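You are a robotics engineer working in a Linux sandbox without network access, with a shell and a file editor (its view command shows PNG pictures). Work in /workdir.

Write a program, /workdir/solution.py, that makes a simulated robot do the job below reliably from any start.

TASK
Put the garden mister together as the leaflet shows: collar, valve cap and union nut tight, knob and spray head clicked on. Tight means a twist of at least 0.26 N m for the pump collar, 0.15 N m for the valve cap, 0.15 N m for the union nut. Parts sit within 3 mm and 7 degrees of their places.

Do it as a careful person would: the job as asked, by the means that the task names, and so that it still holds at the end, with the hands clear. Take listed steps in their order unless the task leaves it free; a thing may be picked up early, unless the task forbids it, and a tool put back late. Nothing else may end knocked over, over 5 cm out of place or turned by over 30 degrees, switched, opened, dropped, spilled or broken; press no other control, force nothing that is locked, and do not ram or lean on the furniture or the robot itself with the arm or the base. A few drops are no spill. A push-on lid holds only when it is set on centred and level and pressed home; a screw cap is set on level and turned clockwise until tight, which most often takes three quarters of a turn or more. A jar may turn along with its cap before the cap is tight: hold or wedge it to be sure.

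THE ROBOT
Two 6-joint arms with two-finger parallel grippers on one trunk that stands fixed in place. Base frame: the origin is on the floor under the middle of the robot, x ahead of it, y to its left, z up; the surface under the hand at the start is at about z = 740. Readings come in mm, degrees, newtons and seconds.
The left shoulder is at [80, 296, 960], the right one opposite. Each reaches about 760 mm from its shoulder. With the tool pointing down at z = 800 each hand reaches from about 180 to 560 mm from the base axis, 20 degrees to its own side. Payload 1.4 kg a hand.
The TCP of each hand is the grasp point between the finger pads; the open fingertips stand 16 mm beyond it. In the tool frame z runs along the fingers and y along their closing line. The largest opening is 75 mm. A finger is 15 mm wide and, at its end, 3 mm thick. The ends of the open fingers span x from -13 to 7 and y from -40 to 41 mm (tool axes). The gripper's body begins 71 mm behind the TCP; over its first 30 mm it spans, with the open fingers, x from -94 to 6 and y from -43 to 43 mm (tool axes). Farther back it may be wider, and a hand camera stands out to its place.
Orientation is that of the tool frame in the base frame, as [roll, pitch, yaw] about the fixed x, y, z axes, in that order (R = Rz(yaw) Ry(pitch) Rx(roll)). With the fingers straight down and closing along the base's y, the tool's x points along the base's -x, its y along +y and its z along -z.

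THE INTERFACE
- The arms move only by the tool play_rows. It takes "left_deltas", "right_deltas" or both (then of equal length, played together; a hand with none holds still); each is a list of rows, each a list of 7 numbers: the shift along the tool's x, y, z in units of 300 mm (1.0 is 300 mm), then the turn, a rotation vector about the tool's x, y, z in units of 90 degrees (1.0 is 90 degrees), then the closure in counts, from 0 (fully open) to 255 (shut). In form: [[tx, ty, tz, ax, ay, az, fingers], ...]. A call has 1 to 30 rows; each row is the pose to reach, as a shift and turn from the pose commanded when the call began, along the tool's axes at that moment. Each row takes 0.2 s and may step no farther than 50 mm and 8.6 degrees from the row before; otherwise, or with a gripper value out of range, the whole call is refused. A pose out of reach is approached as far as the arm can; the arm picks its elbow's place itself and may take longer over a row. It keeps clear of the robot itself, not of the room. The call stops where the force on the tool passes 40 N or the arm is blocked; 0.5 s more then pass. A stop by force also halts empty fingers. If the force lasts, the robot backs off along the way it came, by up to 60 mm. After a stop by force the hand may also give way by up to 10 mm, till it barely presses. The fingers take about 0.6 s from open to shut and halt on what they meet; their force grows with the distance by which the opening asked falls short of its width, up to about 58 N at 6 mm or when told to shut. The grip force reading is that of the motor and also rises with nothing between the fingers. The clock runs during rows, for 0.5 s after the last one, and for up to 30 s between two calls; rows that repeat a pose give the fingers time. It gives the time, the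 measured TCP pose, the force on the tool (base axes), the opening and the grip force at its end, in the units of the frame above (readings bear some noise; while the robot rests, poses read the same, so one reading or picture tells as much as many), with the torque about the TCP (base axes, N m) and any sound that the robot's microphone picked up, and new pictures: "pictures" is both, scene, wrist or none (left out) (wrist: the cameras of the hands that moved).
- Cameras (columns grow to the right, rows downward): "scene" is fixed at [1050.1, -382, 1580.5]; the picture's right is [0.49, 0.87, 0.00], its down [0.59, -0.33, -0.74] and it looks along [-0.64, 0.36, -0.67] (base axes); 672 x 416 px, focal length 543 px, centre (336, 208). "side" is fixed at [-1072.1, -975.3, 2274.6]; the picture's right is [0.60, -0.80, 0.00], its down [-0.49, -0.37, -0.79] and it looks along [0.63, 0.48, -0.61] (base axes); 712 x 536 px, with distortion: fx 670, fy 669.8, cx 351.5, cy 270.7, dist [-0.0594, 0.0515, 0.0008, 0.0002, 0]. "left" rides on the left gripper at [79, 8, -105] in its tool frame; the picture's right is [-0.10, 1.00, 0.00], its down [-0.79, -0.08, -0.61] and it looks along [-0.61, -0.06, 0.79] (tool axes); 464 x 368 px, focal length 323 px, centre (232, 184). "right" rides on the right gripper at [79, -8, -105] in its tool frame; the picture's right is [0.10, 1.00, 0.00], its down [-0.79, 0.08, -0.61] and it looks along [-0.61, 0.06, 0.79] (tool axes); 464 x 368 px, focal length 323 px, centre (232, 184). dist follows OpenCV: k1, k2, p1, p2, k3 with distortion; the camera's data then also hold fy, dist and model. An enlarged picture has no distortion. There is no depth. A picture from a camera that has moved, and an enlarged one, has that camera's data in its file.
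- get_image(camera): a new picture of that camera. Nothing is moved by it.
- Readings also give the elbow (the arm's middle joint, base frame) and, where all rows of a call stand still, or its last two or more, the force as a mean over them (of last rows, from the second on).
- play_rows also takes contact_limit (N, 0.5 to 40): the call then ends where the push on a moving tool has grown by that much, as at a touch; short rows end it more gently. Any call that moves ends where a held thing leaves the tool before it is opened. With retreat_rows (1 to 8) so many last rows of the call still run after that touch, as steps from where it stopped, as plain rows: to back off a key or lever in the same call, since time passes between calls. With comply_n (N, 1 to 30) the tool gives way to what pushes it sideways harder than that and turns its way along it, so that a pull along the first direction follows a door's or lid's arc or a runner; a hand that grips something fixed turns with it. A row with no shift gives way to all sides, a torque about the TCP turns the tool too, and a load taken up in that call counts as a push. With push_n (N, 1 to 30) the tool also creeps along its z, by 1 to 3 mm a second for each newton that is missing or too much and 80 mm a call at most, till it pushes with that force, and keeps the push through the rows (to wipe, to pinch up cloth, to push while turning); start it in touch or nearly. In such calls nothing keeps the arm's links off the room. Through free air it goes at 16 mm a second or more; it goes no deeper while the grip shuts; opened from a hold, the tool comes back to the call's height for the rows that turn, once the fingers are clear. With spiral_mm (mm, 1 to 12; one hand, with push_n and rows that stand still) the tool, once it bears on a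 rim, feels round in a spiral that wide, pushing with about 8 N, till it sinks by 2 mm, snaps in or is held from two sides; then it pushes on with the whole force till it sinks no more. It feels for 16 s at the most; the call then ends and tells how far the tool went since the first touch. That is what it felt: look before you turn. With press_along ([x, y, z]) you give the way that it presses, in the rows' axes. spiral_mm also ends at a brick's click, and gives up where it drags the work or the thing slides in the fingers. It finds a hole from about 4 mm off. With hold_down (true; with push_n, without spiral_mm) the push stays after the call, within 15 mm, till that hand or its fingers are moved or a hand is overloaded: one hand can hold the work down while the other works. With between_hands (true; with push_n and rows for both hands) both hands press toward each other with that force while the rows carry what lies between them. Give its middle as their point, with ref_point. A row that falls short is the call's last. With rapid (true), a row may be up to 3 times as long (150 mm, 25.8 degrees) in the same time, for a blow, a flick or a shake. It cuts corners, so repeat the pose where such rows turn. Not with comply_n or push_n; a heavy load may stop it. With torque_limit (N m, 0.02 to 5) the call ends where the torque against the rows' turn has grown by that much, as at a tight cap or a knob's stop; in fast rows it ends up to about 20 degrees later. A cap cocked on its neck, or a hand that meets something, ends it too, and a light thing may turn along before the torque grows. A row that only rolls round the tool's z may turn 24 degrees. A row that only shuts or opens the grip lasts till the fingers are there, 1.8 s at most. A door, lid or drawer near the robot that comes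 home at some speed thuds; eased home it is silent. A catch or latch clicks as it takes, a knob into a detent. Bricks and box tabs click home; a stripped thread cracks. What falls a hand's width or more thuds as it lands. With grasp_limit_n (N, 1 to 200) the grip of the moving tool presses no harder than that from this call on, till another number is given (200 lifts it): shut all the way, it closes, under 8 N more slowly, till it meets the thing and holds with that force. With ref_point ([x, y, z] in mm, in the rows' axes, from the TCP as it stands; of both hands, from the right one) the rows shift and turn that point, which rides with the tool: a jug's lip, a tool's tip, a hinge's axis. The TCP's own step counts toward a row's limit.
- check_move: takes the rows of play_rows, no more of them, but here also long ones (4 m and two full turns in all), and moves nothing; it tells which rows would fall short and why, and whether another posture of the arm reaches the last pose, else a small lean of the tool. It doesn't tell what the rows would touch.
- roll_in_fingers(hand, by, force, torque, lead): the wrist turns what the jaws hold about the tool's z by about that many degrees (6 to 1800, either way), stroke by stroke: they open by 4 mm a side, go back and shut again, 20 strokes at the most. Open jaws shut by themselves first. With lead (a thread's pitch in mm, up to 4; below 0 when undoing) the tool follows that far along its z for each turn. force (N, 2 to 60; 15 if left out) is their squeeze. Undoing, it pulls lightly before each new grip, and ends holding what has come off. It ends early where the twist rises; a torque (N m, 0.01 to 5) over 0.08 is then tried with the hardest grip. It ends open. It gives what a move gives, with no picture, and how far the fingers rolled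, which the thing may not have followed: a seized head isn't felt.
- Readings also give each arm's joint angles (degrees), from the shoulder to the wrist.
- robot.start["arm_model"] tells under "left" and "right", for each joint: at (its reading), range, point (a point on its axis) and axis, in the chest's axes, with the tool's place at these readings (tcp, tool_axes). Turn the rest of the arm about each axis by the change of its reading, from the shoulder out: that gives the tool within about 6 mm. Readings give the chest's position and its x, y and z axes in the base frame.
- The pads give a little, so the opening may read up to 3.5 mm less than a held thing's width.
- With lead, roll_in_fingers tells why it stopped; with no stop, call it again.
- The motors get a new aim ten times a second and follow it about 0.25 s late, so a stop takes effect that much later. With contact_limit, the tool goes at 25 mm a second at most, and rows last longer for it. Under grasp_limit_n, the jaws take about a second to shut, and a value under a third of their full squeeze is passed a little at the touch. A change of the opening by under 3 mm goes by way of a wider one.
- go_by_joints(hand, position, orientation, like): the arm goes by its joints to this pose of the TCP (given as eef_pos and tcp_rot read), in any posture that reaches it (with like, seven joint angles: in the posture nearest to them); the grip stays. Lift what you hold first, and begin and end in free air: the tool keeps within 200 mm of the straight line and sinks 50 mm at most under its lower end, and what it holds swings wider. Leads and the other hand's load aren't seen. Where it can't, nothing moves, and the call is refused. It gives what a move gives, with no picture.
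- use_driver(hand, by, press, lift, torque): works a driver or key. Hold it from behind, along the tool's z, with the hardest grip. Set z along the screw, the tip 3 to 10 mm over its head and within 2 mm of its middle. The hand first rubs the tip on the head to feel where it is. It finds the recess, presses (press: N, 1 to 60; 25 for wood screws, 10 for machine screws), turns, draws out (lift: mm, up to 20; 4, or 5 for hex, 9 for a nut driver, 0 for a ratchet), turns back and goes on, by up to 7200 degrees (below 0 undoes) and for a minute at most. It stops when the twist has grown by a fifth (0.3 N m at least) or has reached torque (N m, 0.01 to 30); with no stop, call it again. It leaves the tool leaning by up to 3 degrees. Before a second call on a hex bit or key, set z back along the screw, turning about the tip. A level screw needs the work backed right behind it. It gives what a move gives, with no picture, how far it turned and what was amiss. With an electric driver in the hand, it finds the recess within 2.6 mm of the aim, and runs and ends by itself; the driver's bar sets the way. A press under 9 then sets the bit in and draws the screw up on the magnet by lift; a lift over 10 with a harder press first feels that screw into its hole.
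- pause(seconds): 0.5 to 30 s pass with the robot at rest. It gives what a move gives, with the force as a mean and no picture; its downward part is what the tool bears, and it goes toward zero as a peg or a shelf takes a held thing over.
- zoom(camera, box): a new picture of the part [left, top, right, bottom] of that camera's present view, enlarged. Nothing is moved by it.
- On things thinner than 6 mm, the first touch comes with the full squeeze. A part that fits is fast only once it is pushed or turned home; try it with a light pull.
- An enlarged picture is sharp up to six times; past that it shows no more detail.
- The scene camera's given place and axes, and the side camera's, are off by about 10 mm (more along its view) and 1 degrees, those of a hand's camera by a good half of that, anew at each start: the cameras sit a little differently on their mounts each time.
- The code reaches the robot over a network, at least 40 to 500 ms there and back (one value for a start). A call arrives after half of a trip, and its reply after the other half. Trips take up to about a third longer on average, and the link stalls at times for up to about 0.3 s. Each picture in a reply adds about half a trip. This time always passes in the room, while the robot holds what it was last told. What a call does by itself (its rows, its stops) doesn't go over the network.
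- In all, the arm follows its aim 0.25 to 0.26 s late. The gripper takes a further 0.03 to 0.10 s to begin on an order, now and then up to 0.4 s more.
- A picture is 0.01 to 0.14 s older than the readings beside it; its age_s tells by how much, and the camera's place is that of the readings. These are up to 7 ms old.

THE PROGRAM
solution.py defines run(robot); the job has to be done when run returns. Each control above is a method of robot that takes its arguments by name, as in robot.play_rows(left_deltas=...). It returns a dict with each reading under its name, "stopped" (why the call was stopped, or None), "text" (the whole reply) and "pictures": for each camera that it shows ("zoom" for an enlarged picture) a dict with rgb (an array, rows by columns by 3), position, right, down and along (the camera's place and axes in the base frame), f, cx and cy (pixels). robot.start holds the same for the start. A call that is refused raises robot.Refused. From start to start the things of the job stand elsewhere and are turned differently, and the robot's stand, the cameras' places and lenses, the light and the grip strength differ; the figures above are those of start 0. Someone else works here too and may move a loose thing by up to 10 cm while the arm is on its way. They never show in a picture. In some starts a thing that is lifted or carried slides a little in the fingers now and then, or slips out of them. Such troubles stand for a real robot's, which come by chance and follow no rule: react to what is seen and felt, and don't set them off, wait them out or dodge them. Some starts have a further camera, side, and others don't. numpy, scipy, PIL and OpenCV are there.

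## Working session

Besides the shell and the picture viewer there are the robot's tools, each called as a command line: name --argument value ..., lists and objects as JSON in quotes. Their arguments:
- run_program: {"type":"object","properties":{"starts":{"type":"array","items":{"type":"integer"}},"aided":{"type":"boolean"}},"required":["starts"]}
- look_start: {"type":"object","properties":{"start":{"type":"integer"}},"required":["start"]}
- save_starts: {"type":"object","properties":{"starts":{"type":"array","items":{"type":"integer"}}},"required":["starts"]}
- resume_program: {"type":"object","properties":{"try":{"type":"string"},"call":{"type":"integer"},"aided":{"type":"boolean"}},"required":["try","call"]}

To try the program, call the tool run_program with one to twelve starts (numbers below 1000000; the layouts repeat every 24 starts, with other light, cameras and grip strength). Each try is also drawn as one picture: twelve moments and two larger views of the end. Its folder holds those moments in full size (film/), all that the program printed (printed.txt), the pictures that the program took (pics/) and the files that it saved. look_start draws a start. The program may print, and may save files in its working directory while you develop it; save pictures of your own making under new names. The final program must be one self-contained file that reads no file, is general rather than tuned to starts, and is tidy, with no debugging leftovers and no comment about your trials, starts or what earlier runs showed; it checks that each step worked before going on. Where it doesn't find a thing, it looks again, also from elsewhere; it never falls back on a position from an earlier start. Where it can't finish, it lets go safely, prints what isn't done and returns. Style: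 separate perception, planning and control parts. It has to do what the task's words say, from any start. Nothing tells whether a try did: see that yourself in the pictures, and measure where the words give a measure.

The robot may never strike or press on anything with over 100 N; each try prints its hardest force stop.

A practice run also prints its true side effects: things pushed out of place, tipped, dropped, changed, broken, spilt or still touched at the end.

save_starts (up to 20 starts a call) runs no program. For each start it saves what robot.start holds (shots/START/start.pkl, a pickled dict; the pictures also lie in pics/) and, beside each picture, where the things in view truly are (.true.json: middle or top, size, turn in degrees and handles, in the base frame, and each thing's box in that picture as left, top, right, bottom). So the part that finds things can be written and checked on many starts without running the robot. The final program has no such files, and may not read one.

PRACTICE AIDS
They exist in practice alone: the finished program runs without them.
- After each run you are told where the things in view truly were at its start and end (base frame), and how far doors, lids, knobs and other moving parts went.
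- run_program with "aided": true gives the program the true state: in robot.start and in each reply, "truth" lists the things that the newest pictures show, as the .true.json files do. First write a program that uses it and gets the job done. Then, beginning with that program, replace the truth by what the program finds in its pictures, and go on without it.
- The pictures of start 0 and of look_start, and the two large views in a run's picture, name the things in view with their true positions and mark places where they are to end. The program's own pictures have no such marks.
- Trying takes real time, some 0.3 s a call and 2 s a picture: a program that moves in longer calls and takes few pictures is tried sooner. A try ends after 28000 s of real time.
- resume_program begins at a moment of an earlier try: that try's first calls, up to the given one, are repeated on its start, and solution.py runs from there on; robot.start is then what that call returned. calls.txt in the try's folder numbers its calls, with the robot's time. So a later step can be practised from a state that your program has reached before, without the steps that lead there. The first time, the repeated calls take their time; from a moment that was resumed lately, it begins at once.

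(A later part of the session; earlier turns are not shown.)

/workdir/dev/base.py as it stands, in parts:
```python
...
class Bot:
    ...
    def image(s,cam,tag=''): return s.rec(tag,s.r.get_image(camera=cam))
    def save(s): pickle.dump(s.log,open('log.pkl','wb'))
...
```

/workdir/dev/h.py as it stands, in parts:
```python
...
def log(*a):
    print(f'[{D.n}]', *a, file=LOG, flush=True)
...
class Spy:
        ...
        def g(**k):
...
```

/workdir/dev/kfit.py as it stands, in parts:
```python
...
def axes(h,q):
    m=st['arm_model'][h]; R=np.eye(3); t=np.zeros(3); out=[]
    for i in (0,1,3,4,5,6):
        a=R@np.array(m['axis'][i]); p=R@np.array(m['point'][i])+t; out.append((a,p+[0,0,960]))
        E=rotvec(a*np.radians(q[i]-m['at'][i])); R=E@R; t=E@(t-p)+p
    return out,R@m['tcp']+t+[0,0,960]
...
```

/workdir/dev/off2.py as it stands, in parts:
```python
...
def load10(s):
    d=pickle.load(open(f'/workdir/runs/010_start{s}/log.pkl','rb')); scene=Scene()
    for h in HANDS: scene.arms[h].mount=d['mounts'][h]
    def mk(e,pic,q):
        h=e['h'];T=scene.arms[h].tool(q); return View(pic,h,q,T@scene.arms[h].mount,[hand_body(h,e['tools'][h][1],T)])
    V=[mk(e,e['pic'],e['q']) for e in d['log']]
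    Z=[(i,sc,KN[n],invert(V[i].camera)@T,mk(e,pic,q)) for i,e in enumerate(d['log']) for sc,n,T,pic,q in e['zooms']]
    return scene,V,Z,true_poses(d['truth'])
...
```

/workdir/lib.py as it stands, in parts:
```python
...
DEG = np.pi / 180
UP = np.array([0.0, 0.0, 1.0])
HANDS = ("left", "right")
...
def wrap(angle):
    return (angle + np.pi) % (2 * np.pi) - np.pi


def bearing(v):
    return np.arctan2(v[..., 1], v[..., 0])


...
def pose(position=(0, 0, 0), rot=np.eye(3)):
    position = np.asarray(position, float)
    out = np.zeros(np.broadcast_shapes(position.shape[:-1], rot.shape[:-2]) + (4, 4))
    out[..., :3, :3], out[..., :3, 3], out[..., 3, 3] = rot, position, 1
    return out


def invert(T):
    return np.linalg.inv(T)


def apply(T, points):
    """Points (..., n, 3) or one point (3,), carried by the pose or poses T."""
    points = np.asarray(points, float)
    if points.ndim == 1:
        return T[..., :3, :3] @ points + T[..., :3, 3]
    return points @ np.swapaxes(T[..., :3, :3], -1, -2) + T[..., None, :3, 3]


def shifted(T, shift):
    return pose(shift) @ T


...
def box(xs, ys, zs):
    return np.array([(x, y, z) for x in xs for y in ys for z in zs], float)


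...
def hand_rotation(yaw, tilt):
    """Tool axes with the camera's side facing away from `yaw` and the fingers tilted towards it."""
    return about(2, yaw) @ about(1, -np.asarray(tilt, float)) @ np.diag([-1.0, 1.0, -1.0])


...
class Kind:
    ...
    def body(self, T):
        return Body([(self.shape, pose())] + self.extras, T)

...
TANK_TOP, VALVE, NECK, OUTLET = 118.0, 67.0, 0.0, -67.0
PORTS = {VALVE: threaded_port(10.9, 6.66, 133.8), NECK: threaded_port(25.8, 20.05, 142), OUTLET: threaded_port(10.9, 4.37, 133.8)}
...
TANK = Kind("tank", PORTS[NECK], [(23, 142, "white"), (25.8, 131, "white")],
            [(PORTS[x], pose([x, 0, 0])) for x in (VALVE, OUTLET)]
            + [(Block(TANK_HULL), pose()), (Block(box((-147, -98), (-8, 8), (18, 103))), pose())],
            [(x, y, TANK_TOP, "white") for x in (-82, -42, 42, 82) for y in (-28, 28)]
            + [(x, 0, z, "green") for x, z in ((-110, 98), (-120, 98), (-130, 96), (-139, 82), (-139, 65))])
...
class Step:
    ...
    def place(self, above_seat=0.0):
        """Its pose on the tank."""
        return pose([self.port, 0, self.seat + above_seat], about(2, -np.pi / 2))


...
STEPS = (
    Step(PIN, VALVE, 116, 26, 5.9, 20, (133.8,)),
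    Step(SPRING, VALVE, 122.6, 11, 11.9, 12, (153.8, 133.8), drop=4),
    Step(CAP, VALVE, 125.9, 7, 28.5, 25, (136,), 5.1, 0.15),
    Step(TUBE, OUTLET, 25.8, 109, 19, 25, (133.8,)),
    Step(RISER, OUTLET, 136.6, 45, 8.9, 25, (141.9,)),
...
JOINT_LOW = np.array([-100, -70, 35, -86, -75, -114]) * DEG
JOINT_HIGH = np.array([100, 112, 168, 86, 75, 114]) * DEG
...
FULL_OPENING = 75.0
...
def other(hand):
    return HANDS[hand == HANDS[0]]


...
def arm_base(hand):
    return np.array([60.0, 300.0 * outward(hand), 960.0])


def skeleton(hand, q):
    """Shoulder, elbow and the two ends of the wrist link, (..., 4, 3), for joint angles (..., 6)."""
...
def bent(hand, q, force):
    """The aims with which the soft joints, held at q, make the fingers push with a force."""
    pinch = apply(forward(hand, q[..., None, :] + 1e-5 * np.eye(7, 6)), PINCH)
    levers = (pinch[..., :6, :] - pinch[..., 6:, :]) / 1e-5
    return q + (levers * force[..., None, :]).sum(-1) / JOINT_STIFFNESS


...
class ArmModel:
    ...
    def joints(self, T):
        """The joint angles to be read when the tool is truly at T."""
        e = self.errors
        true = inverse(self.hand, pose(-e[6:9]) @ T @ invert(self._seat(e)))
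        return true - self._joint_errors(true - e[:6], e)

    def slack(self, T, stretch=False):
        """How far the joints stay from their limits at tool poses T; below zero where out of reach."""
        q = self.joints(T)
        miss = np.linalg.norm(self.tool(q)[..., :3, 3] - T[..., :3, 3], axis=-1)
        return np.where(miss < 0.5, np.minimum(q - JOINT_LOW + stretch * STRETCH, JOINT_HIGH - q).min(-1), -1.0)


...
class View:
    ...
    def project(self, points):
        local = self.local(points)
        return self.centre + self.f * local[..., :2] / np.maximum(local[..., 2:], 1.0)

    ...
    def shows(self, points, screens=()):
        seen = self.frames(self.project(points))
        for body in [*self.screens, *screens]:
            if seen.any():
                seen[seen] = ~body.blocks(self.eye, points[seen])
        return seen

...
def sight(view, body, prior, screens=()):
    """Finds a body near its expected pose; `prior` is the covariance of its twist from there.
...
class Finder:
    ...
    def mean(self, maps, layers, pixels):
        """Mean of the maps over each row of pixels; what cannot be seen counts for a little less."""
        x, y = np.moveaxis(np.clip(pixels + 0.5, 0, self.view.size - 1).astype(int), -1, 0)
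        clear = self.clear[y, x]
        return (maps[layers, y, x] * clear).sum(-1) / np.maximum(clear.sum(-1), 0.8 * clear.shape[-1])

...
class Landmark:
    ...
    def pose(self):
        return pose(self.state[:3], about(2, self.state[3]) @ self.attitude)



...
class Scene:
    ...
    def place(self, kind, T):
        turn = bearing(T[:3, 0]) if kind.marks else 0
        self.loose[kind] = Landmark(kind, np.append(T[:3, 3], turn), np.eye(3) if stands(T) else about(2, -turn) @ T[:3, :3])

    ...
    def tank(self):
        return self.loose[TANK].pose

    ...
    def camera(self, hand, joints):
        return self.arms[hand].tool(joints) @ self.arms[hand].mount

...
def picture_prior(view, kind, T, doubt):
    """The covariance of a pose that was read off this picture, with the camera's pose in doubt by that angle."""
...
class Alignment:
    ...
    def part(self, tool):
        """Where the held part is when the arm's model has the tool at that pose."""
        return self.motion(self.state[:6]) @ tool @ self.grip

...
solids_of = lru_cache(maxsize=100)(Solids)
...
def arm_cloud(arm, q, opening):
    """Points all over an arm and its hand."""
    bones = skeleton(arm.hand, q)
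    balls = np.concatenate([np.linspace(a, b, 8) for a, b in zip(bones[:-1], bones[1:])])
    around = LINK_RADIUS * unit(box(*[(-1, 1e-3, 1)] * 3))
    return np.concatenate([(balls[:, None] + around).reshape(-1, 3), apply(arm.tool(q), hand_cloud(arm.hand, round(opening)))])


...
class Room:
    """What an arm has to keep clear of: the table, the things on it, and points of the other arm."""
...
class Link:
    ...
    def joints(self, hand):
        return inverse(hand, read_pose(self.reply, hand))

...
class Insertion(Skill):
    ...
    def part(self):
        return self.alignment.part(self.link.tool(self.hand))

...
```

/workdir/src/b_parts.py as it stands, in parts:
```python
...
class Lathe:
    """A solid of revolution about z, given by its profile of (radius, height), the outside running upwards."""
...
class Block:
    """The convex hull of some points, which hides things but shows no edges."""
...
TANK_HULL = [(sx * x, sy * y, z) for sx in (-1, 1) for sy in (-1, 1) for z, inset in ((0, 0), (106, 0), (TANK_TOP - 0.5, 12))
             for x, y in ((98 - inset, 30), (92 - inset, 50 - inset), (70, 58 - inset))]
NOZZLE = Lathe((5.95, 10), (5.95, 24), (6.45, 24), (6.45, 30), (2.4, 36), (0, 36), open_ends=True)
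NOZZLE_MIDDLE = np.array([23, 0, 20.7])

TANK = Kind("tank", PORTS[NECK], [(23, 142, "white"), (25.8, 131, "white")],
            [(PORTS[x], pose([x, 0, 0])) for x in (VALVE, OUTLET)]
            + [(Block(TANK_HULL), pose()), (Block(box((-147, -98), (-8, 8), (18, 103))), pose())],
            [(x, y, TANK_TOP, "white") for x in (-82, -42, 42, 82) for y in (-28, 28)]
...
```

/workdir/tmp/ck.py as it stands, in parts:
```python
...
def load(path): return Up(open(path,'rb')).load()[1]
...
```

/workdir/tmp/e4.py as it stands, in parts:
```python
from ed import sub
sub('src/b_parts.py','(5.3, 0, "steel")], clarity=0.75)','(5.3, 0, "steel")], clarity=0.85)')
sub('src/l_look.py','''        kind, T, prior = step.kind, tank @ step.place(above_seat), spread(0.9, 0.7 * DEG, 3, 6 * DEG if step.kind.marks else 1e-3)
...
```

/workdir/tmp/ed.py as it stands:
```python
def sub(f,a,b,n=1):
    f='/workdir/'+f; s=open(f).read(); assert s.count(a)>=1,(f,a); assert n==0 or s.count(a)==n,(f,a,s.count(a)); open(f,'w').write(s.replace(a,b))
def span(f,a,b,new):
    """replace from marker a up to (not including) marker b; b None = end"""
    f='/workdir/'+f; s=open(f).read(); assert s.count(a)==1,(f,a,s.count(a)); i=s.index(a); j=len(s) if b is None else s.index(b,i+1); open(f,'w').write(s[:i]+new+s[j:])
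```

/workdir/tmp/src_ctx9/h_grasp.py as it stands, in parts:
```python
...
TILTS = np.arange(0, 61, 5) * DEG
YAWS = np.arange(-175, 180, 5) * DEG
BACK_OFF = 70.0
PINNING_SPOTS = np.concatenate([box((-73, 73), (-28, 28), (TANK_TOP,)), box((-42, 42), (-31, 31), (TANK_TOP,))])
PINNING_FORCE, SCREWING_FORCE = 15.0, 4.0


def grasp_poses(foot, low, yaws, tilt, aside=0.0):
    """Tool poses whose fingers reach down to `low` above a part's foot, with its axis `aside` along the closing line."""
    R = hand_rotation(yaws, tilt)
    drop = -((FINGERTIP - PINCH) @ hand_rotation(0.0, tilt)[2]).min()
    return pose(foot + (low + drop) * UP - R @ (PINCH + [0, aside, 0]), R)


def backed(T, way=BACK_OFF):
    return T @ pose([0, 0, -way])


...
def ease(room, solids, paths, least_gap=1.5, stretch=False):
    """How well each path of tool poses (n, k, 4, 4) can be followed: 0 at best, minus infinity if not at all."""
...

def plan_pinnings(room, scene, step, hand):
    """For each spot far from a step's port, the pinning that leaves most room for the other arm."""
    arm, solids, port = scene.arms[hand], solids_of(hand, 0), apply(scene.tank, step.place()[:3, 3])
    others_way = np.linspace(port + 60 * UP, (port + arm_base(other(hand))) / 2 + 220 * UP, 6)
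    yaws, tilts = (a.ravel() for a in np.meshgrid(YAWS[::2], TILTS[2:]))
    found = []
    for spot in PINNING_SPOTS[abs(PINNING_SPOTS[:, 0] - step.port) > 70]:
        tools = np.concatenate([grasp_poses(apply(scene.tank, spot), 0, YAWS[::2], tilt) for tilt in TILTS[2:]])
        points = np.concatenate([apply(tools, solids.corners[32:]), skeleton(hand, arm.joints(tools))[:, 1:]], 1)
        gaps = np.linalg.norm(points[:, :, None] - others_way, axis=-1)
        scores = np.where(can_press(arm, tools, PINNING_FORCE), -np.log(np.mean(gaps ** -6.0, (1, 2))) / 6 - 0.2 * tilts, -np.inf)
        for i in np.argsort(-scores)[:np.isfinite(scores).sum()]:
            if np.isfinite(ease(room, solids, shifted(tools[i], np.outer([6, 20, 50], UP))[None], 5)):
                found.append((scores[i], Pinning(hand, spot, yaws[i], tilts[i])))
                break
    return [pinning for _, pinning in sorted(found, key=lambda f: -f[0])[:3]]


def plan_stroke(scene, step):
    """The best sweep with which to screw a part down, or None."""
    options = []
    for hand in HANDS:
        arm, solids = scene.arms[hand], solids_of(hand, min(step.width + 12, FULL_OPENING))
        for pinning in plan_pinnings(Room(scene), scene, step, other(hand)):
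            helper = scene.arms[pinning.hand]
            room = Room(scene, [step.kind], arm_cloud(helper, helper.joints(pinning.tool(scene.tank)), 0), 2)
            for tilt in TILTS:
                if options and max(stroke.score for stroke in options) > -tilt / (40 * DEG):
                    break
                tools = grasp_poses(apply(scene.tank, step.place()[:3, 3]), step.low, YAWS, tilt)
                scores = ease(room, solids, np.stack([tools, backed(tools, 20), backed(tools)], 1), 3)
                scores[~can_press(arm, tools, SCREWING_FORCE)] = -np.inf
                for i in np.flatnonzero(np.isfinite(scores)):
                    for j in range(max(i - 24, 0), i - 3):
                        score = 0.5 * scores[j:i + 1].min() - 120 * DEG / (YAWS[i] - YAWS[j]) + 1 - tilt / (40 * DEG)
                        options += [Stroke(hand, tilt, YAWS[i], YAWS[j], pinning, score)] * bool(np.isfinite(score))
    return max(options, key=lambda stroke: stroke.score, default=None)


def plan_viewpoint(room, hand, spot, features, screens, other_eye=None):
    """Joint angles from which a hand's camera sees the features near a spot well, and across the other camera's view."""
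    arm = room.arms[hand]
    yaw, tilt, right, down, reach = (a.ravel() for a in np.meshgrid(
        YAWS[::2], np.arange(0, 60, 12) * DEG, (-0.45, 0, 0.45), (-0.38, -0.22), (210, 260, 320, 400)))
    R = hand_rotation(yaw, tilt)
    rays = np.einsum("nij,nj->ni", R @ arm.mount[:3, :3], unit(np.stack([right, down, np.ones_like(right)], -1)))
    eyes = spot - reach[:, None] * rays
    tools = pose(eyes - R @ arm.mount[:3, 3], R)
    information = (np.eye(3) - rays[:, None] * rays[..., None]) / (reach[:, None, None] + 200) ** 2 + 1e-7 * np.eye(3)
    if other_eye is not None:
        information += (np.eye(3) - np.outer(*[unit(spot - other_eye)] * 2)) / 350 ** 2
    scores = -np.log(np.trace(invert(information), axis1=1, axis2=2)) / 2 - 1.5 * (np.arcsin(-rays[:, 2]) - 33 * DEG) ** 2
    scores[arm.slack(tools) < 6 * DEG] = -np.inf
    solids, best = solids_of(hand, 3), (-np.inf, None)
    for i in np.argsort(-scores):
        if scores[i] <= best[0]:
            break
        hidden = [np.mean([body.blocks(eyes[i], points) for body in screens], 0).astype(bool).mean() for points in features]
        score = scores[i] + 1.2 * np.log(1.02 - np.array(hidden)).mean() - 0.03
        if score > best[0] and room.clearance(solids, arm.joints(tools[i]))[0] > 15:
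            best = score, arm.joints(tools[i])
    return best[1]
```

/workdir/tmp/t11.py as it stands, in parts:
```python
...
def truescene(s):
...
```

```bash
cd /workdir; cp -r src tmp/src_ctx10; cd tmp; cat > e10.py <<'EOF'
from ed import sub, span
sub('src/h_grasp.py', '''PINNING_SPOTS = np.concatenate([box((-73, 73), (-28, 28), (TANK_TOP,)), box((-42, 42), (-31, 31), (TANK_TOP,))])
''', '')
sub('src/h_grasp.py', '''def plan_pinnings(room, scene, step, hand):
    """For each spot far from a step's port, the pinning that leaves most room for the other arm."""
''', '''def pinning_spots(port, side):
    """Spots beside the other ports. With side 1 these come up against the fingers if the tank turns along with a part."""
    return [np.array([x + along, side * np.sign(port - x) * across, TANK_TOP]) for x in PORTS if x != port
            for along, across in ([(np.sign(-port) * 8, 36)] if x == NECK else [(np.sign(x) * 4, 23), (np.sign(x) * 4, 27)])]


def plan_pinnings(room, scene, step, hand, spots):
    """For each spot, the pinning that leaves most room for the other arm."""
''')
sub('src/h_grasp.py', "for spot in PINNING_SPOTS[abs(PINNING_SPOTS[:, 0] - step.port) > 70]:", "for spot in spots:")
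sub('src/h_grasp.py', "[pinning for _, pinning in sorted(found, key=lambda f: -f[0])[:3]]", "[pinning for _, pinning in sorted(found, key=lambda f: -f[0])]")
sub('src/h_grasp.py', "def plan_stroke(scene, step):", "def plan_stroke(scene, step, side):")
sub('src/h_grasp.py', "plan_pinnings(Room(scene), scene, step, other(hand)):", "plan_pinnings(Room(scene), scene, step, other(hand), pinning_spots(step.port, side)):")
EOF
python3 e10.py; cd ..; ./build.sh; cd tmp; cat > t50.py <<'EOF'
from t11 import *
def d(s):
    return 'NONE' if not s else f'{s.hand[0]}t{s.tilt/DEG:.0f} sw{(s.first_yaw-s.last_yaw)/DEG:.0f} {s.pinning.spot[:2].astype(int)} pt{s.pinning.tilt/DEG:.0f} {s.score:.1f}'
for s in map(int,sys.argv[1:]):
    scene=truescene(s); out=[]; t=time.time()
    for st in STEPS:
        del scene.loose[st.kind]; scene.fitted[st.kind]=st.place(st.set_on)
        if st.twist: out.append(st.kind.name.split()[-1]+': '+d(plan_stroke(scene,st,1))+' / '+d(plan_stroke(scene,st,-1)).split()[-1])
        scene.fitted[st.kind]=st.place()
    print(s,scene.tank[:2,3].round(),round(bearing(scene.tank[:3,0])/DEG),f'{time.time()-t:.0f}s',' | '.join(out),flush=True)
EOF
export OMP_NUM_THREADS=1; (python3 t50.py 0 1 2 3 4 5 > a.txt 2>&1 &  python3 t50.py 6 7 8 9 10 11 > b.txt 2>&1; wait); cat a.txt b.txt
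```

```text
0 [464. 173.] 14 22s cap: lt20 sw65 [-71  23] pt60 -1.7 / -1.2 | nut: lt35 sw120 [ 71 -27] pt60 -0.9 / -1.5 | collar: NONE / -5.3
1 [578. -30.] -78 11s cap: rt40 sw90 [-71  27] pt60 -1.5 / -1.5 | nut: lt45 sw95 [ 71 -27] pt60 -1.5 / NONE | collar: NONE / -3.7
2 [530. -58.] -85 15s cap: rt30 sw110 [-71  27] pt60 -0.9 / -0.9 | nut: lt40 sw95 [ 71 -27] pt60 -1.3 / -1.3 | collar: NONE / -3.0
3 [486.  71.] 98 16s cap: lt15 sw115 [-71  27] pt60 -0.6 / -0.6 | nut: rt35 sw100 [ 71 -27] pt60 -1.1 / -1.1 | collar: lt55 sw65 [-71  27] pt60 -2.4 / NONE
4 [474.  68.] 52 18s cap: lt25 sw85 [-71  23] pt60 -1.1 / -1.0 | nut: lt60 sw60 [  8 -36] pt60 -3.0 / -0.9 | collar: lt55 sw35 [-71  27] pt60 -4.7 / -2.7
5 [549. -12.] 74 12s cap: lt45 sw100 [-71  23] pt60 -1.5 / -1.5 | nut: NONE / -1.0 | collar: lt60 sw40 [-71  27] pt60 -3.8 / -2.2
   off dip tube
6 [562.  31.] -91 13s cap: rt40 sw95 [-71  23] pt60 -1.4 / -1.4 | nut: lt40 sw100 [ 71 -27] pt60 -1.3 / -1.3 | collar: NONE / -2.8
7 [515.  20.] -172 19s cap: lt30 sw105 [-71  27] pt50 -1.0 / -0.9 | nut: rt50 sw50 [ 71 -27] pt60 -2.8 / -2.2 | collar: lt60 sw85 [-71  27] pt60 -2.3 / -2.0
8 [511. -56.] -89 15s cap: rt30 sw110 [-71  27] pt60 -1.0 / -1.0 | nut: lt35 sw105 [ 71 -27] pt60 -1.1 / -1.1 | collar: NONE / -2.9
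9 [526.  25.] -83 14s cap: rt35 sw95 [-71  27] pt55 -1.2 / -1.2 | nut: lt35 sw115 [ 71 -27] pt60 -1.0 / -1.0 | collar: NONE / -2.9
10 [456.  37.] 155 22s cap: lt15 sw120 [-71  27] pt60 -0.6 / -0.8 | nut: rt35 sw90 [ 71 -27] pt60 -1.3 / -1.7 | collar: lt50 sw95 [-71  27] pt60 -1.7 / -2.4
11 [454.  80.] -93 21s cap: rt30 sw110 [-71  27] pt10 -0.9 / -0.9 | nut: lt30 sw120 [ 71 -27] pt60 -0.9 / -0.9 | collar: lt35 sw20 [ 71 -27] pt60 -7.4 / -2.3
```

```bash
cd /workdir; python3 - <<'EOF'
import json,glob
f=sorted(glob.glob('shots/*/pics/*scene.true.json'))[0]
d=json.load(open(f))
for t in (d if isinstance(d,list) else d.get('things',d)):
    if 'tank' in json.dumps(t): print(t)
EOF
ls runs/037_start1 runs/037_start1/film | head -40; ls runs/037_start1/ov | head -40 | tr '\n' ' '
```

```text
{'name': 'garden mister tank', 'centre': [437.0, 165.0, 811.0], 'size': [248.0, 116.0, 142.0], 'yaw': 14.0, 'tilt': 0, 'foot_top_z': [740.0, 882.0], 'box': [389, 189, 498, 292]}
runs/037_start1:
calls.txt
ck_survey.pkl
film
film.png
log.txt
ov
pics
printed.txt
solution.py

runs/037_start1/film:
00_0s.png
01_76s.png
02_135s.png
03_172s.png
04_227s.png
05_288s.png
06_372s.png
07_381s.png
08_429s.png
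09_461s.png
10_470s.png
11_495s.png
0022_1.jpg 0024_2.jpg 0026_3.jpg 0028_4.jpg 0030_5.jpg 0032_6.jpg 0033_7.jpg 0034_8.jpg 0035_9.jpg 0037_0.jpg 0038_1.jpg 0040_2.jpg 0042_3.jpg 0043_4.jpg 0045_5.jpg 0047_6.jpg 0049_7.jpg 0052_8.jpg 0065_9.jpg 0099_0.jpg 0100_1.jpg 0101_2.jpg 0104_3.jpg 0105_4.jpg 0106_5.jpg 0109_6.jpg 0122_7.jpg 0148_8.jpg 0151_9.jpg 0165_0.jpg 0197_1.jpg 0198_2.jpg 0199_3.jpg 0202_4.jpg 0212_5.jpg 0241_6.jpg 0242_7.jpg 0243_8.jpg 
```

```bash
cd /workdir/tmp; cat ../dev/off2.py | head -40; cat ck.py; cat ../src/f_scene.py | sed -n 1,140p
```

```text
from off import *
np.set_printoptions(suppress=True,linewidth=200)
KN={k.name:k for k in KINDS}
def load10(s):
    d=pickle.load(open(f'/workdir/runs/010_start{s}/log.pkl','rb')); scene=Scene()
    for h in HANDS: scene.arms[h].mount=d['mounts'][h]
    def mk(e,pic,q):
        h=e['h'];T=scene.arms[h].tool(q); return View(pic,h,q,T@scene.arms[h].mount,[hand_body(h,e['tools'][h][1],T)])
    V=[mk(e,e['pic'],e['q']) for e in d['log']]
    Z=[(i,sc,KN[n],invert(V[i].camera)@T,mk(e,pic,q)) for i,e in enumerate(d['log']) for sc,n,T,pic,q in e['zooms']]
    return scene,V,Z,true_poses(d['truth'])
def show(items,cols=4,k=1):
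    ims=[];cache={}
    for s,j in items:
        if s not in cache: cache={s:load10(s)}
        scene,V,Z,TP=cache[s]; i,sc,kd,Tc,z=Z[j]; T=V[i].camera@Tc; g=sight(z,kd.body(T),picture_prior(z,kd,T,3*DEG))
        im=canvas(z,k); drawbody(im,z,kd.body(g.pose if g else T)); cv2.putText(im,f'{s},{j} {kd.name} {sc:.2f} q{g.quality if g else 0:.2f}',(2,14),0,.5,(255,255,0),1); ims.append(im)
    grid(ims,cols)
import sys,os,json,pickle,io,re,glob,time
sys.path.insert(0,'/workdir')
from lib import *
import lib
from PIL import Image
np.set_printoptions(suppress=True,linewidth=200,precision=1)
class Up(pickle.Unpickler):
    def persistent_load(s,p): return None if p[0]=='robot' else KINDS[p[1]] if p[0]=='kind' else STEPS[p[1]] if p[0]=='step' else getattr(lib,p[1])
def load(path): return Up(open(path,'rb')).load()[1]
def pic(d,n,name='zoom'):
    f=glob.glob(f'{d}/pics/{n:03d}_{name}*.png')[0]; j=json.load(open(f[:-3]+'json')); j['rgb']=np.array(Image.open(f).convert('RGB')); return j
def zoom(d,n):
    calls=[l.split() for l in open(d+'/calls.txt')]; k=[int(c[0]) for c in calls if c[-1]=='zoom'].index(n)
    f=sorted(glob.glob(d+'/pics/*_zoom.png'),key=lambda f:int(os.path.basename(f).split('_')[0]))[k]
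    j=json.load(open(f[:-3]+'json')); j['rgb']=np.array(Image.open(f).convert('RGB')); return j
# ======================================================================================
# Perception: the map of the parts, and the arms' errors that go with it
# ======================================================================================


@dataclass(eq=False)
class Landmark:
    """A loose part at one place: x, y, z of its foot and its turn, and its attitude if it has fallen over."""

    kind: Kind
    state: np.ndarray
    attitude: np.ndarray

    @property
    def pose(self):
        return pose(self.state[:3], about(2, self.state[3]) @ self.attitude)



class Measurement:
    """A sighting in the camera's own axes, with weights that allow for the play in the arm."""

    def __init__(self, landmark, sighting):
        view = sighting.view
        self.landmark, self.hand, self.joints = landmark, view.hand, view.joints
        self.pose = invert(view.camera) @ sighting.pose
        to_camera = np.kron(np.eye(2), view.camera[:3, :3].T)
        covariance = invert(sighting.information + invert(spread(100, 1)))
        self.offset = to_camera @ covariance @ sighting.pull
        ray = self.pose[:3, 3]
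        play = spread(0.7 + 0.002 * np.linalg.norm(ray), 0.5 * DEG)
        play[:3, :3] += 0.008 ** 2 * np.outer(ray, ray)
        self.weights = invert(np.linalg.cholesky(to_camera @ covariance @ to_camera.T + play))


class Scene:
    """Where the loose parts stand. Every sighting also sharpens the models of the arms."""

    def __init__(self):
        self.arms = {hand: ArmModel(hand) for hand in HANDS}
        self.loose = {}
        self.measurements = []
        self.trays, self.socket_tray, self.leaflet = [], None, None
        self.fitted = {}
        self.lost_at = None
        self.arm_margin = 26.0  # the gap to keep between the arms; it grows where the robot wants more

    def tray_level(self, point):
        return TRAY_Z if any((abs(apply(invert(T), point[:3])[:2]) < TRAY_SIZE / 2).all() for T in self.trays) else TABLE_Z

    def floor(self, point):
        """The height of the tank, tray or table under a point."""
        on_tank = point[2] > TABLE_Z + TANK_TOP / 2 and (abs(apply(invert(self.tank), point)[:2]) < [100, 60]).all()
        return TABLE_Z + TANK_TOP if on_tank else self.tray_level(point)

    def overhang(self, points):
        """How far points lie outside of what is sure to be table: it reaches at least from tray to tray."""
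        corners = np.concatenate([apply(T, box(*np.outer(TRAY_SIZE, [-0.5, 0.5]), [0])) for T in self.trays])
        sides = ConvexHull(corners[:, :2]).equations
        return (points[..., :2] @ sides[:, :2].T + sides[:, 2]).max(-1)

    def place(self, kind, T):
        turn = bearing(T[:3, 0]) if kind.marks else 0
        self.loose[kind] = Landmark(kind, np.append(T[:3, 3], turn), np.eye(3) if stands(T) else about(2, -turn) @ T[:3, :3])

    @property
    def tank(self):
        return self.loose[TANK].pose

    def poses(self):
        """All parts that are not in a hand, by kind."""
        return {**{kind: mark.pose for kind, mark in self.loose.items()},
                **{kind: self.tank @ seat for kind, seat in self.fitted.items()}}

    def mister(self, without=None):
        """The tank with what has been fitted to it."""
        return Body(TANK.body(pose()).pieces + [(shape, seat @ T) for kind, seat in self.fitted.items() if kind is not without
                                                for shape, T in kind.body(pose()).pieces], self.tank)

    def top_ring(self, port, below=np.inf):
        """Points, in the tank's axes, just around the highest rim at a port."""
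        shapes = [(kind.shape, seat[2, 3]) for kind, seat in self.fitted.items() if abs(seat[0, 3] - port) < 5]
        rims = np.concatenate([shape.profile + [0, height] for shape, height in shapes + [(PORTS[port], 0)]])
        rims = rims[rims[:, 1] < below]
        top = rims[:, 1].max()
        return [port, 0, top + 0.5] + rims[rims[:, 1] > top - 2, 0].max() * heading(np.arange(12) * np.pi / 6)

    def lose(self, kind, near):
        self.loose.pop(kind, None)
        self.lost_at = near

    def forget(self, kind):
        """Drops a part from the map, with the measurements that may not have been of it."""
        mark = self.loose.pop(kind, None)
        self.measurements = [m for m in self.measurements if m.landmark is not mark]

    def note(self, kind, sighting):
        """Keeps the sighting of a part that stands on the table."""
        mark = self.loose[kind]
        if stands(mark.pose) and mark.state[2] < TRAY_Z + 15:
            self.measurements.append(Measurement(mark, sighting))

    def camera(self, hand, joints):
        return self.arms[hand].tool(joints) @ self.arms[hand].mount

    def solve(self, rounds=4, views=()):
        """Adjusts the arms' errors and the landmarks to all measurements, giving outliers little weight."""
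        data = self.measurements
        marks = list(dict.fromkeys(m.landmark for m in data))
        mark_of = np.array([marks.index(m.landmark) for m in data])
        hand_of = np.array([HANDS.index(m.hand) for m in data])
        joints, seen, offsets, weights = (np.array([getattr(m, key) for m in data])
                                          for key in ("joints", "pose", "offset", "weights"))
        errors, states = np.array([self.arms[h].errors for h in HANDS]), np.array([m.state for m in marks])
        spreads = [[50, 50, 0.6 if self.trays or m.kind is TANK else 2.2, 0.2 if m.kind.marks else 1e-4] for m in marks]
        stiffness = np.concatenate([ArmModel.ERROR_SPREAD] * 2 + spreads) ** -2.0
        floors = np.array([self.tray_level(m.state) if self.trays else foot_level(m.kind) for m in marks])

        def residuals(errors, states):
            cameras = np.empty((len(data), 4, 4))
            for i, arm in enumerate(self.arms.values()):
                cameras[hand_of == i] = arm.tool(joints[hand_of == i], errors[i]) @ arm.mount
            expected = invert(cameras) @ pose(states[:, :3], about(2, states[:, 3]))[mark_of]
            return np.einsum("nij,nj->ni", weights, twist_between(seen, expected) - offsets)

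        for _ in range(rounds):
            r, rows = residuals(errors, states), np.arange(len(data))
            J = np.zeros((len(data), 6, len(stiffness)))
            for i, nudge in enumerate(np.eye(errors.shape[1]) * 1e-5):
                J[rows, :, hand_of * len(nudge) + i] = (residuals(errors + nudge, states) - r) * 1e5
            for i, nudge in enumerate(np.eye(4) * 1e-5):
                J[rows, :, errors.size + mark_of * 4 + i] = (residuals(errors, states + nudge) - r) * 1e5
            misfit = (r ** 2).sum(1)
            trust = np.repeat(1 / (1 + misfit / max(9, 2 * np.median(misfit))), 6)
            J = J.reshape(len(trust), -1)
            off = np.concatenate([(errors - ArmModel.USUAL_ERRORS).ravel(), np.outer(states[:, 2] - floors, [0, 0, 1, 0]).ravel()])
            step = np.linalg.solve((J.T * trust) @ J + np.diag(stiffness), -J.T @ (trust * r.ravel()) - stiffness * off)
            errors = errors + step[:errors.size].reshape(errors.shape)
            states = states + step[errors.size:].reshape(states.shape)
        for arm, e in zip(self.arms.values(), errors):
```

```bash
cd /workdir/tmp; cat > t51.py <<'EOF'
from t11 import *
# rectify the plane y=0 of the tank around the handle, from views that see it from the side; and the plane z=98 from above
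tiles=[]; tops=[]
for s in range(12):
    scene,V,Z,TP=load10(s)
    for i,sc,kd,Tc,z in Z:
        if kd is not TANK: continue
        T=V[i].camera@Tc; g=sight(z,kd.body(T),picture_prior(z,kd,T,3*DEG))
        if not g or g.quality<.5: continue
        T=g.pose
        if abs(wrap(bearing(T[:3,0])-bearing(TP[TANK][:3,0])))>1: continue
        for v in (z,V[i]):
            e=apply(invert(T),v.camera[:3,3])-[-120,0,80]; d=np.linalg.norm(e); e/=d
            if not v.shows(apply(T,np.array([[-150.,0,60],[-100,0,110]]))).all(): continue
            if abs(e[1])>.6:
                X,Zz=np.meshgrid(np.arange(-160,-80,.25),np.arange(125,0,-.25)); P=np.stack([X,0*X,Zz],-1)
                u=v.project(apply(T,P.reshape(-1,3))).reshape(*X.shape,2).astype(np.float32); tiles.append((abs(e[1])/d,s,e,cv2.remap(v.image.astype(np.uint8),u[...,0],u[...,1],1)))
            if abs(e[1])<.3:
                X,Y=np.meshgrid(np.arange(-160,-80,.25),np.arange(62.5,-62.5,-.25)); P=np.stack([X,Y,0*X+98],-1)
                u=v.project(apply(T,P.reshape(-1,3))).reshape(*X.shape,2).astype(np.float32); tops.append((1/d,s,e,cv2.remap(v.image.astype(np.uint8),u[...,0],u[...,1],1)))
            break
sel=sorted(tiles,key=lambda t:-t[0])[:3]+sorted(tops,key=lambda t:-t[0])[:2]
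ims=[]
for _,s,e,im in sel:
    im=im.copy(); print(s,e.round(2))
    for k in range(0,320,40): im[::4,k]=(255,0,0)
    for k in range(20,500,40): im[k,::4]=(255,0,0)
    ims.append(im)
Image.fromarray(np.hstack(ims)).save('v.png')
EOF
rm -f v.png; sed -i '1a from PIL import Image' t51.py; python3 t51.py
```

```text
10 [0.21 0.89 0.41]
7 [ 0.54 -0.75  0.38]
3 [-0.64  0.63  0.44]
9 [-0.63 -0.21  0.75]
5 [-0.68  0.11  0.73]
```

View /workdir/tmp/v.png

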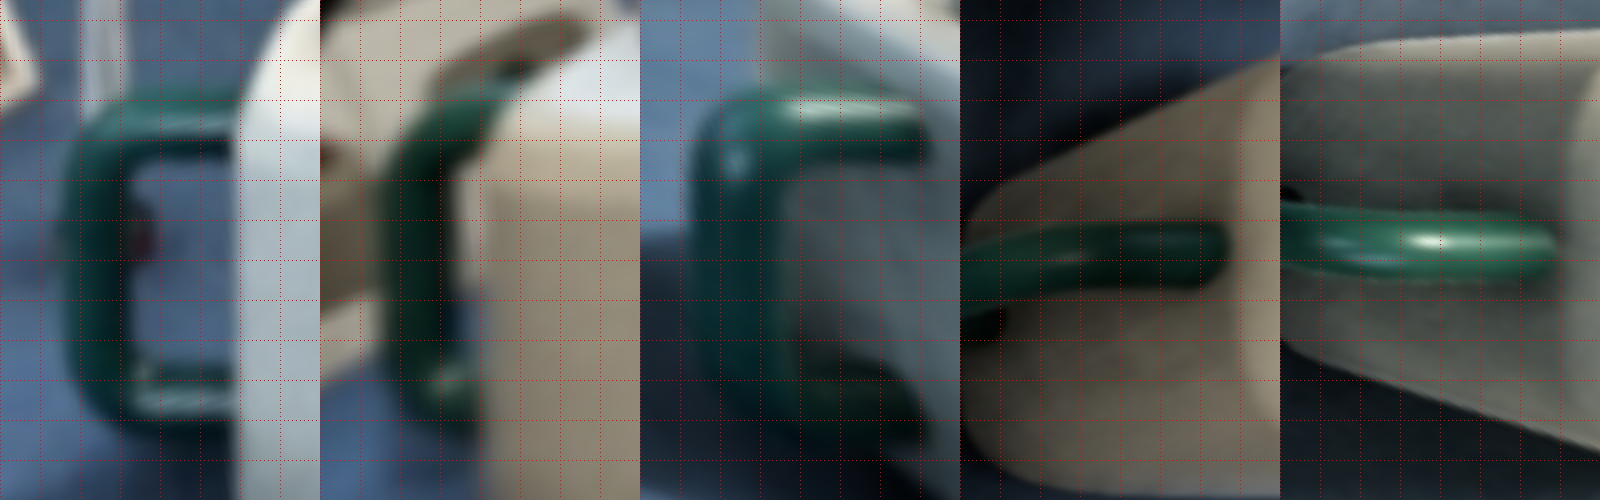

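```bash
cd /workdir/tmp; cat > e11.py <<'EOF'
from ed import sub, span
sub('src/h_grasp.py', "PINNING_FORCE, SCREWING_FORCE = 15.0, 4.0\n", "PINNING_FORCE, SCREWING_FORCE = 15.0, 4.0\nHANDLE_BAR, HANDLE_WIDTH = np.array([-136.0, 0, 70]), 16.0\n")
span('src/h_grasp.py', '@dataclass\nclass Pinning:', 'def plan_viewpoint', '''@dataclass
class Holding:
    """How a hand keeps the tank from turning: it grips the handle, or its shut fingers pin the top down.

    The tool's pose is given in the tank's axes.
    """

    hand: str
    tool: np.ndarray
    grips: bool
    score: float

    @property
    def opening(self):
        return 2.2 * HANDLE_WIDTH if self.grips else 0

    def way(self, tank):
        """Tool poses by which the hand comes and goes, the nearest first."""
        if self.grips:
            return np.array([backed(tank @ self.tool, way) for way in (0, 20, 50)])
        return shifted(tank @ self.tool, np.outer([6, 20, 50], UP))


@dataclass
class Stroke:
    """A sweep of one hand, clockwise from one yaw to another, while the other hand holds the tank."""

    hand: str
    tilt: float
    first_yaw: float
    last_yaw: float
    holding: Holding
    score: float


def can_press(arm, tools, force):
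    aims = bent(arm.hand, arm.joints(tools), -force * UP)
    return (np.minimum(aims - JOINT_LOW, JOINT_HIGH - aims).min(-1) > 3 * DEG) & (arm.slack(tools) > 4 * DEG)


def holding_choices(step):
    """Yields groups of tool poses in the tank's axes, whether they grip, and how surely they hold.

    Fingers on the top hold well on that side of a port which turns towards them; elsewhere they have only friction.
    """
    for yaws in np.arange(-35, 36, 5).reshape(3, 5) * DEG:
        R = hand_rotation(yaws[:, None], np.arange(35, 76, 5) * DEG).reshape(-1, 3, 3)
        yield pose(HANDLE_BAR - 5 * R[:, :, 2], R), True, 0.0
    for port, across in product({VALVE, OUTLET} - {step.port}, (-27, 27)):
        spot = np.array([1.06 * port, across, TANK_TOP])
        tools = np.concatenate([grasp_poses(spot, 0, YAWS[::2], tilt) for tilt in TILTS[2:]])
        yield tools, False, -0.6 if across * port < 0 else -1.0 if step.port else -6.0


def plan_holdings(scene, step, hand):
    """From each group of choices, the holding that leaves most room for the other arm."""
    arm, room, port = scene.arms[hand], Room(scene), apply(scene.tank, step.place()[:3, 3])
    others_way = np.linspace(port + 60 * UP, (port + arm_base(other(hand))) / 2 + 220 * UP, 6)
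    for choices, grips, score in holding_choices(step):
        tools = scene.tank @ choices
        points = np.concatenate([apply(tools, solids_of(hand, 0).corners[32:]), skeleton(hand, arm.joints(tools))[:, 1:]], 1)
        roominess = -np.log(np.mean(np.linalg.norm(points[:, :, None] - others_way, axis=-1) ** -6.0, (1, 2))) / 6
        scores = np.where(can_press(arm, tools, 0 if grips else PINNING_FORCE), roominess + 0.2 * np.arcsin(-tools[:, 2, 2]), -np.inf)
        for i in np.argsort(-scores)[:np.isfinite(scores).sum()]:
            holding = Holding(hand, choices[i], grips, score)
            if np.isfinite(ease(room, solids_of(hand, holding.opening), holding.way(scene.tank)[None], 4)):
                yield holding
                break


def plan_stroke(scene, step):
    """The best sweep with which to screw a part down, or None."""
    options = []
    for hand in HANDS:
        arm, solids = scene.arms[hand], solids_of(hand, min(step.width + 12, FULL_OPENING))
        for holding in plan_holdings(scene, step, other(hand)):
            helper = scene.arms[holding.hand]
            room = Room(scene, [step.kind], arm_cloud(helper, helper.joints(scene.tank @ holding.tool), holding.grips * HANDLE_WIDTH), 4)
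            for tilt in TILTS:
                at_best = holding.score - tilt / (40 * DEG)
                if options and max(stroke.score for stroke in options) > at_best:
                    break
                tools = grasp_poses(apply(scene.tank, step.place()[:3, 3]), step.low, YAWS, tilt)
                scores = ease(room, solids, np.stack([tools, backed(tools, 20), backed(tools)], 1), 3)
                scores[~can_press(arm, tools, SCREWING_FORCE)] = -np.inf
                for i in np.flatnonzero(np.isfinite(scores)):
                    for j in range(max(i - 24, 0), i - 3):
                        score = at_best + 0.5 * scores[j:i + 1].min() - 120 * DEG / (YAWS[i] - YAWS[j]) + 1
                        options += [Stroke(hand, tilt, YAWS[i], YAWS[j], holding, score)] * bool(np.isfinite(score))
    return max(options, key=lambda stroke: stroke.score, default=None)


''')
EOF
python3 e11.py; cd ..; ./build.sh; cd tmp; cat > t50.py <<'EOF'
from t11 import *
def d(s):
    if not s: return 'NONE'
    h=s.holding; T=h.tool
    return f'{s.hand[0]}t{s.tilt/DEG:.0f} sw{(s.first_yaw-s.last_yaw)/DEG:.0f} '+(f'H{bearing(T[:3,2])/DEG:.0f}' if h.grips else f'P{h.score}')+f'/{np.arccos(-T[2,2])/DEG:.0f} {s.score:.1f}'
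if __name__=='__main__':
  for s in map(int,sys.argv[1:]):
    scene=truescene(s); out=[]; t=time.time()
    for st in STEPS:
        del scene.loose[st.kind]; scene.fitted[st.kind]=st.place(st.set_on)
        if st.twist: out.append(st.kind.name.split()[-1]+': '+d(plan_stroke(scene,st)))
        scene.fitted[st.kind]=st.place()
    print(s,scene.tank[:2,3].round(),round(bearing(scene.tank[:3,0])/DEG),f'{time.time()-t:.0f}s',' | '.join(out),flush=True)
EOF
export OMP_NUM_THREADS=1; (python3 t50.py 0 1 2 3 4 5 > a.txt 2>&1 &  python3 t50.py 6 7 8 9 10 11 > b.txt 2>&1; wait); cat a.txt b.txt
```

```text
0 [464. 173.] 14 14s cap: lt25 sw80 P-1.0/60 -2.3 | nut: lt40 sw120 P-0.6/60 -1.7 | collar: lt5 sw20 P-6.0/60 -12.0
1 [578. -30.] -78 11s cap: rt40 sw90 H-15/65 -1.5 | nut: rt50 sw75 H-15/65 -1.9 | collar: rt50 sw65 H-15/65 -2.3
2 [530. -58.] -85 12s cap: rt30 sw110 H-15/60 -0.9 | nut: rt35 sw80 H15/65 -1.5 | collar: rt50 sw80 H-15/65 -1.9
3 [486.  71.] 98 8s cap: lt15 sw115 H-5/65 -0.6 | nut: lt35 sw95 H-15/65 -1.2 | collar: lt45 sw90 H-15/65 -1.6
4 [474.  68.] 52 14s cap: lt30 sw105 H-15/65 -1.0 | nut: lt30 sw120 H15/65 -1.3 | collar: rt30 sw60 H-20/65 -2.6
5 [549. -12.] 74 10s cap: lt45 sw100 H-15/65 -1.5 | nut: rt35 sw110 P-1.0/60 -2.0 | collar: lt55 sw70 H-15/65 -2.2
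   off dip tube
6 [562.  31.] -91 9s cap: rt40 sw95 H5/65 -1.4 | nut: lt40 sw100 P-0.6/60 -1.9 | collar: rt55 sw85 H5/65 -1.9
7 [515.  20.] -172 11s cap: lt35 sw115 P-0.6/50 -1.6 | nut: lt45 sw60 P-1.0/60 -3.3 | collar: lt60 sw80 P-0.6/60 -3.1
8 [511. -56.] -89 12s cap: rt30 sw110 H0/65 -1.0 | nut: rt35 sw85 H15/65 -1.5 | collar: rt50 sw85 H-15/65 -1.8
9 [526.  25.] -83 10s cap: rt35 sw95 H-5/45 -1.2 | nut: lt35 sw115 P-0.6/60 -1.6 | collar: rt50 sw80 H-15/55 -2.0
10 [456.  37.] 155 10s cap: lt15 sw120 P-0.6/60 -1.2 | nut: rt35 sw90 P-0.6/60 -1.9 | collar: lt55 sw105 P-0.6/60 -2.4
11 [454.  80.] -93 12s cap: rt30 sw110 H5/65 -0.9 | nut: lt30 sw120 P-0.6/60 -1.5 | collar: rt50 sw95 H5/65 -1.6
```

```bash
cd /workdir/tmp; cat > e12.py <<'EOF'
from ed import sub, span
sub('src/b_parts.py', '''            + [(Block(TANK_HULL), pose()), (Block(box((-147, -98), (-8, 8), (18, 103))), pose())],''',
'''            + [(Block(corners), pose()) for corners in (TANK_HULL, *HANDLE)],''')
sub('src/b_parts.py', '''NOZZLE = Lathe(''', '''HANDLE = [box(xs, (-8, 8), zs) for xs, zs in (((-144, -128), (20, 102)), ((-128, -98), (20, 36)), ((-128, -98), (86, 102)))]
NOZZLE = Lathe(''')
sub('src/b_parts.py', '''NOZZLE_MIDDLE = np.array([23, 0, 20.7])
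''', '')
sub('src/h_grasp.py', "np.array([-136.0, 0, 70])", "np.array([-136.0, 0, 62])")
span('src/h_grasp.py', '    for yaws in np.arange(-35, 36, 5)', '    for port, across in product', '''    for middle in (-80, -55, -30, 0, 30, 55, 80):
        R = hand_rotation((middle + np.arange(-10, 11, 5)[:, None]) * DEG, np.arange(35, 81, 5) * DEG).reshape(-1, 3, 3)
        yield pose(HANDLE_BAR - 7 * R[:, :, 2], R), True, -(middle / 80) ** 2
''')
EOF
python3 e12.py; cd ..; grep -n NOZZLE_MIDDLE src/*.py; ./build.sh; cd tmp; export OMP_NUM_THREADS=1; (python3 t50.py 0 1 2 3 4 5 > a.txt 2>&1 &  python3 t50.py 6 7 8 9 10 11 > b.txt 2>&1; wait); cat a.txt b.txt
```

```text
0 [464. 173.] 14 12s cap: lt25 sw115 H40/65 -0.9 | nut: lt25 sw95 H40/65 -1.6 | collar: lt5 sw120 H40/65 -0.9
1 [578. -30.] -78 10s cap: rt40 sw90 H-5/65 -1.5 | nut: rt50 sw70 H0/65 -2.0 | collar: rt50 sw65 H-5/65 -2.3
2 [530. -58.] -85 12s cap: rt30 sw110 H5/65 -0.9 | nut: rt35 sw80 H5/65 -1.4 | collar: rt50 sw80 H-5/65 -1.9
3 [486.  71.] 98 12s cap: lt15 sw115 H-5/60 -0.6 | nut: lt35 sw100 H0/65 -1.1 | collar: lt45 sw90 H5/65 -1.6
4 [474.  68.] 52 16s cap: lt30 sw105 H10/60 -1.0 | nut: lt30 sw120 H5/60 -1.2 | collar: lt55 sw60 H10/60 -2.7
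5 [549. -12.] 74 10s cap: lt45 sw100 H5/60 -1.5 | nut: rt35 sw110 P-1.0/60 -2.0 | collar: lt55 sw70 H5/60 -2.2
   off dip tube
6 [562.  31.] -91 9s cap: rt40 sw95 H5/60 -1.4 | nut: lt40 sw100 P-0.6/60 -1.9 | collar: rt55 sw85 H5/60 -1.9
7 [515.  20.] -172 8s cap: lt35 sw115 P-0.6/50 -1.6 | nut: lt45 sw60 P-1.0/60 -3.3 | collar: lt60 sw80 P-0.6/60 -3.1
8 [511. -56.] -89 14s cap: rt30 sw110 H0/65 -1.0 | nut: rt35 sw90 H0/65 -1.4 | collar: rt50 sw85 H0/65 -1.8
9 [526.  25.] -83 11s cap: rt35 sw95 H-10/40 -1.2 | nut: lt35 sw115 P-0.6/60 -1.6 | collar: rt50 sw80 H0/60 -2.0
10 [456.  37.] 155 10s cap: lt15 sw120 P-0.6/60 -1.2 | nut: rt35 sw90 P-0.6/60 -1.9 | collar: lt55 sw105 P-0.6/60 -2.4
11 [454.  80.] -93 13s cap: rt30 sw110 H5/65 -0.9 | nut: lt30 sw120 P-0.6/60 -1.5 | collar: rt50 sw95 H5/65 -1.6
```

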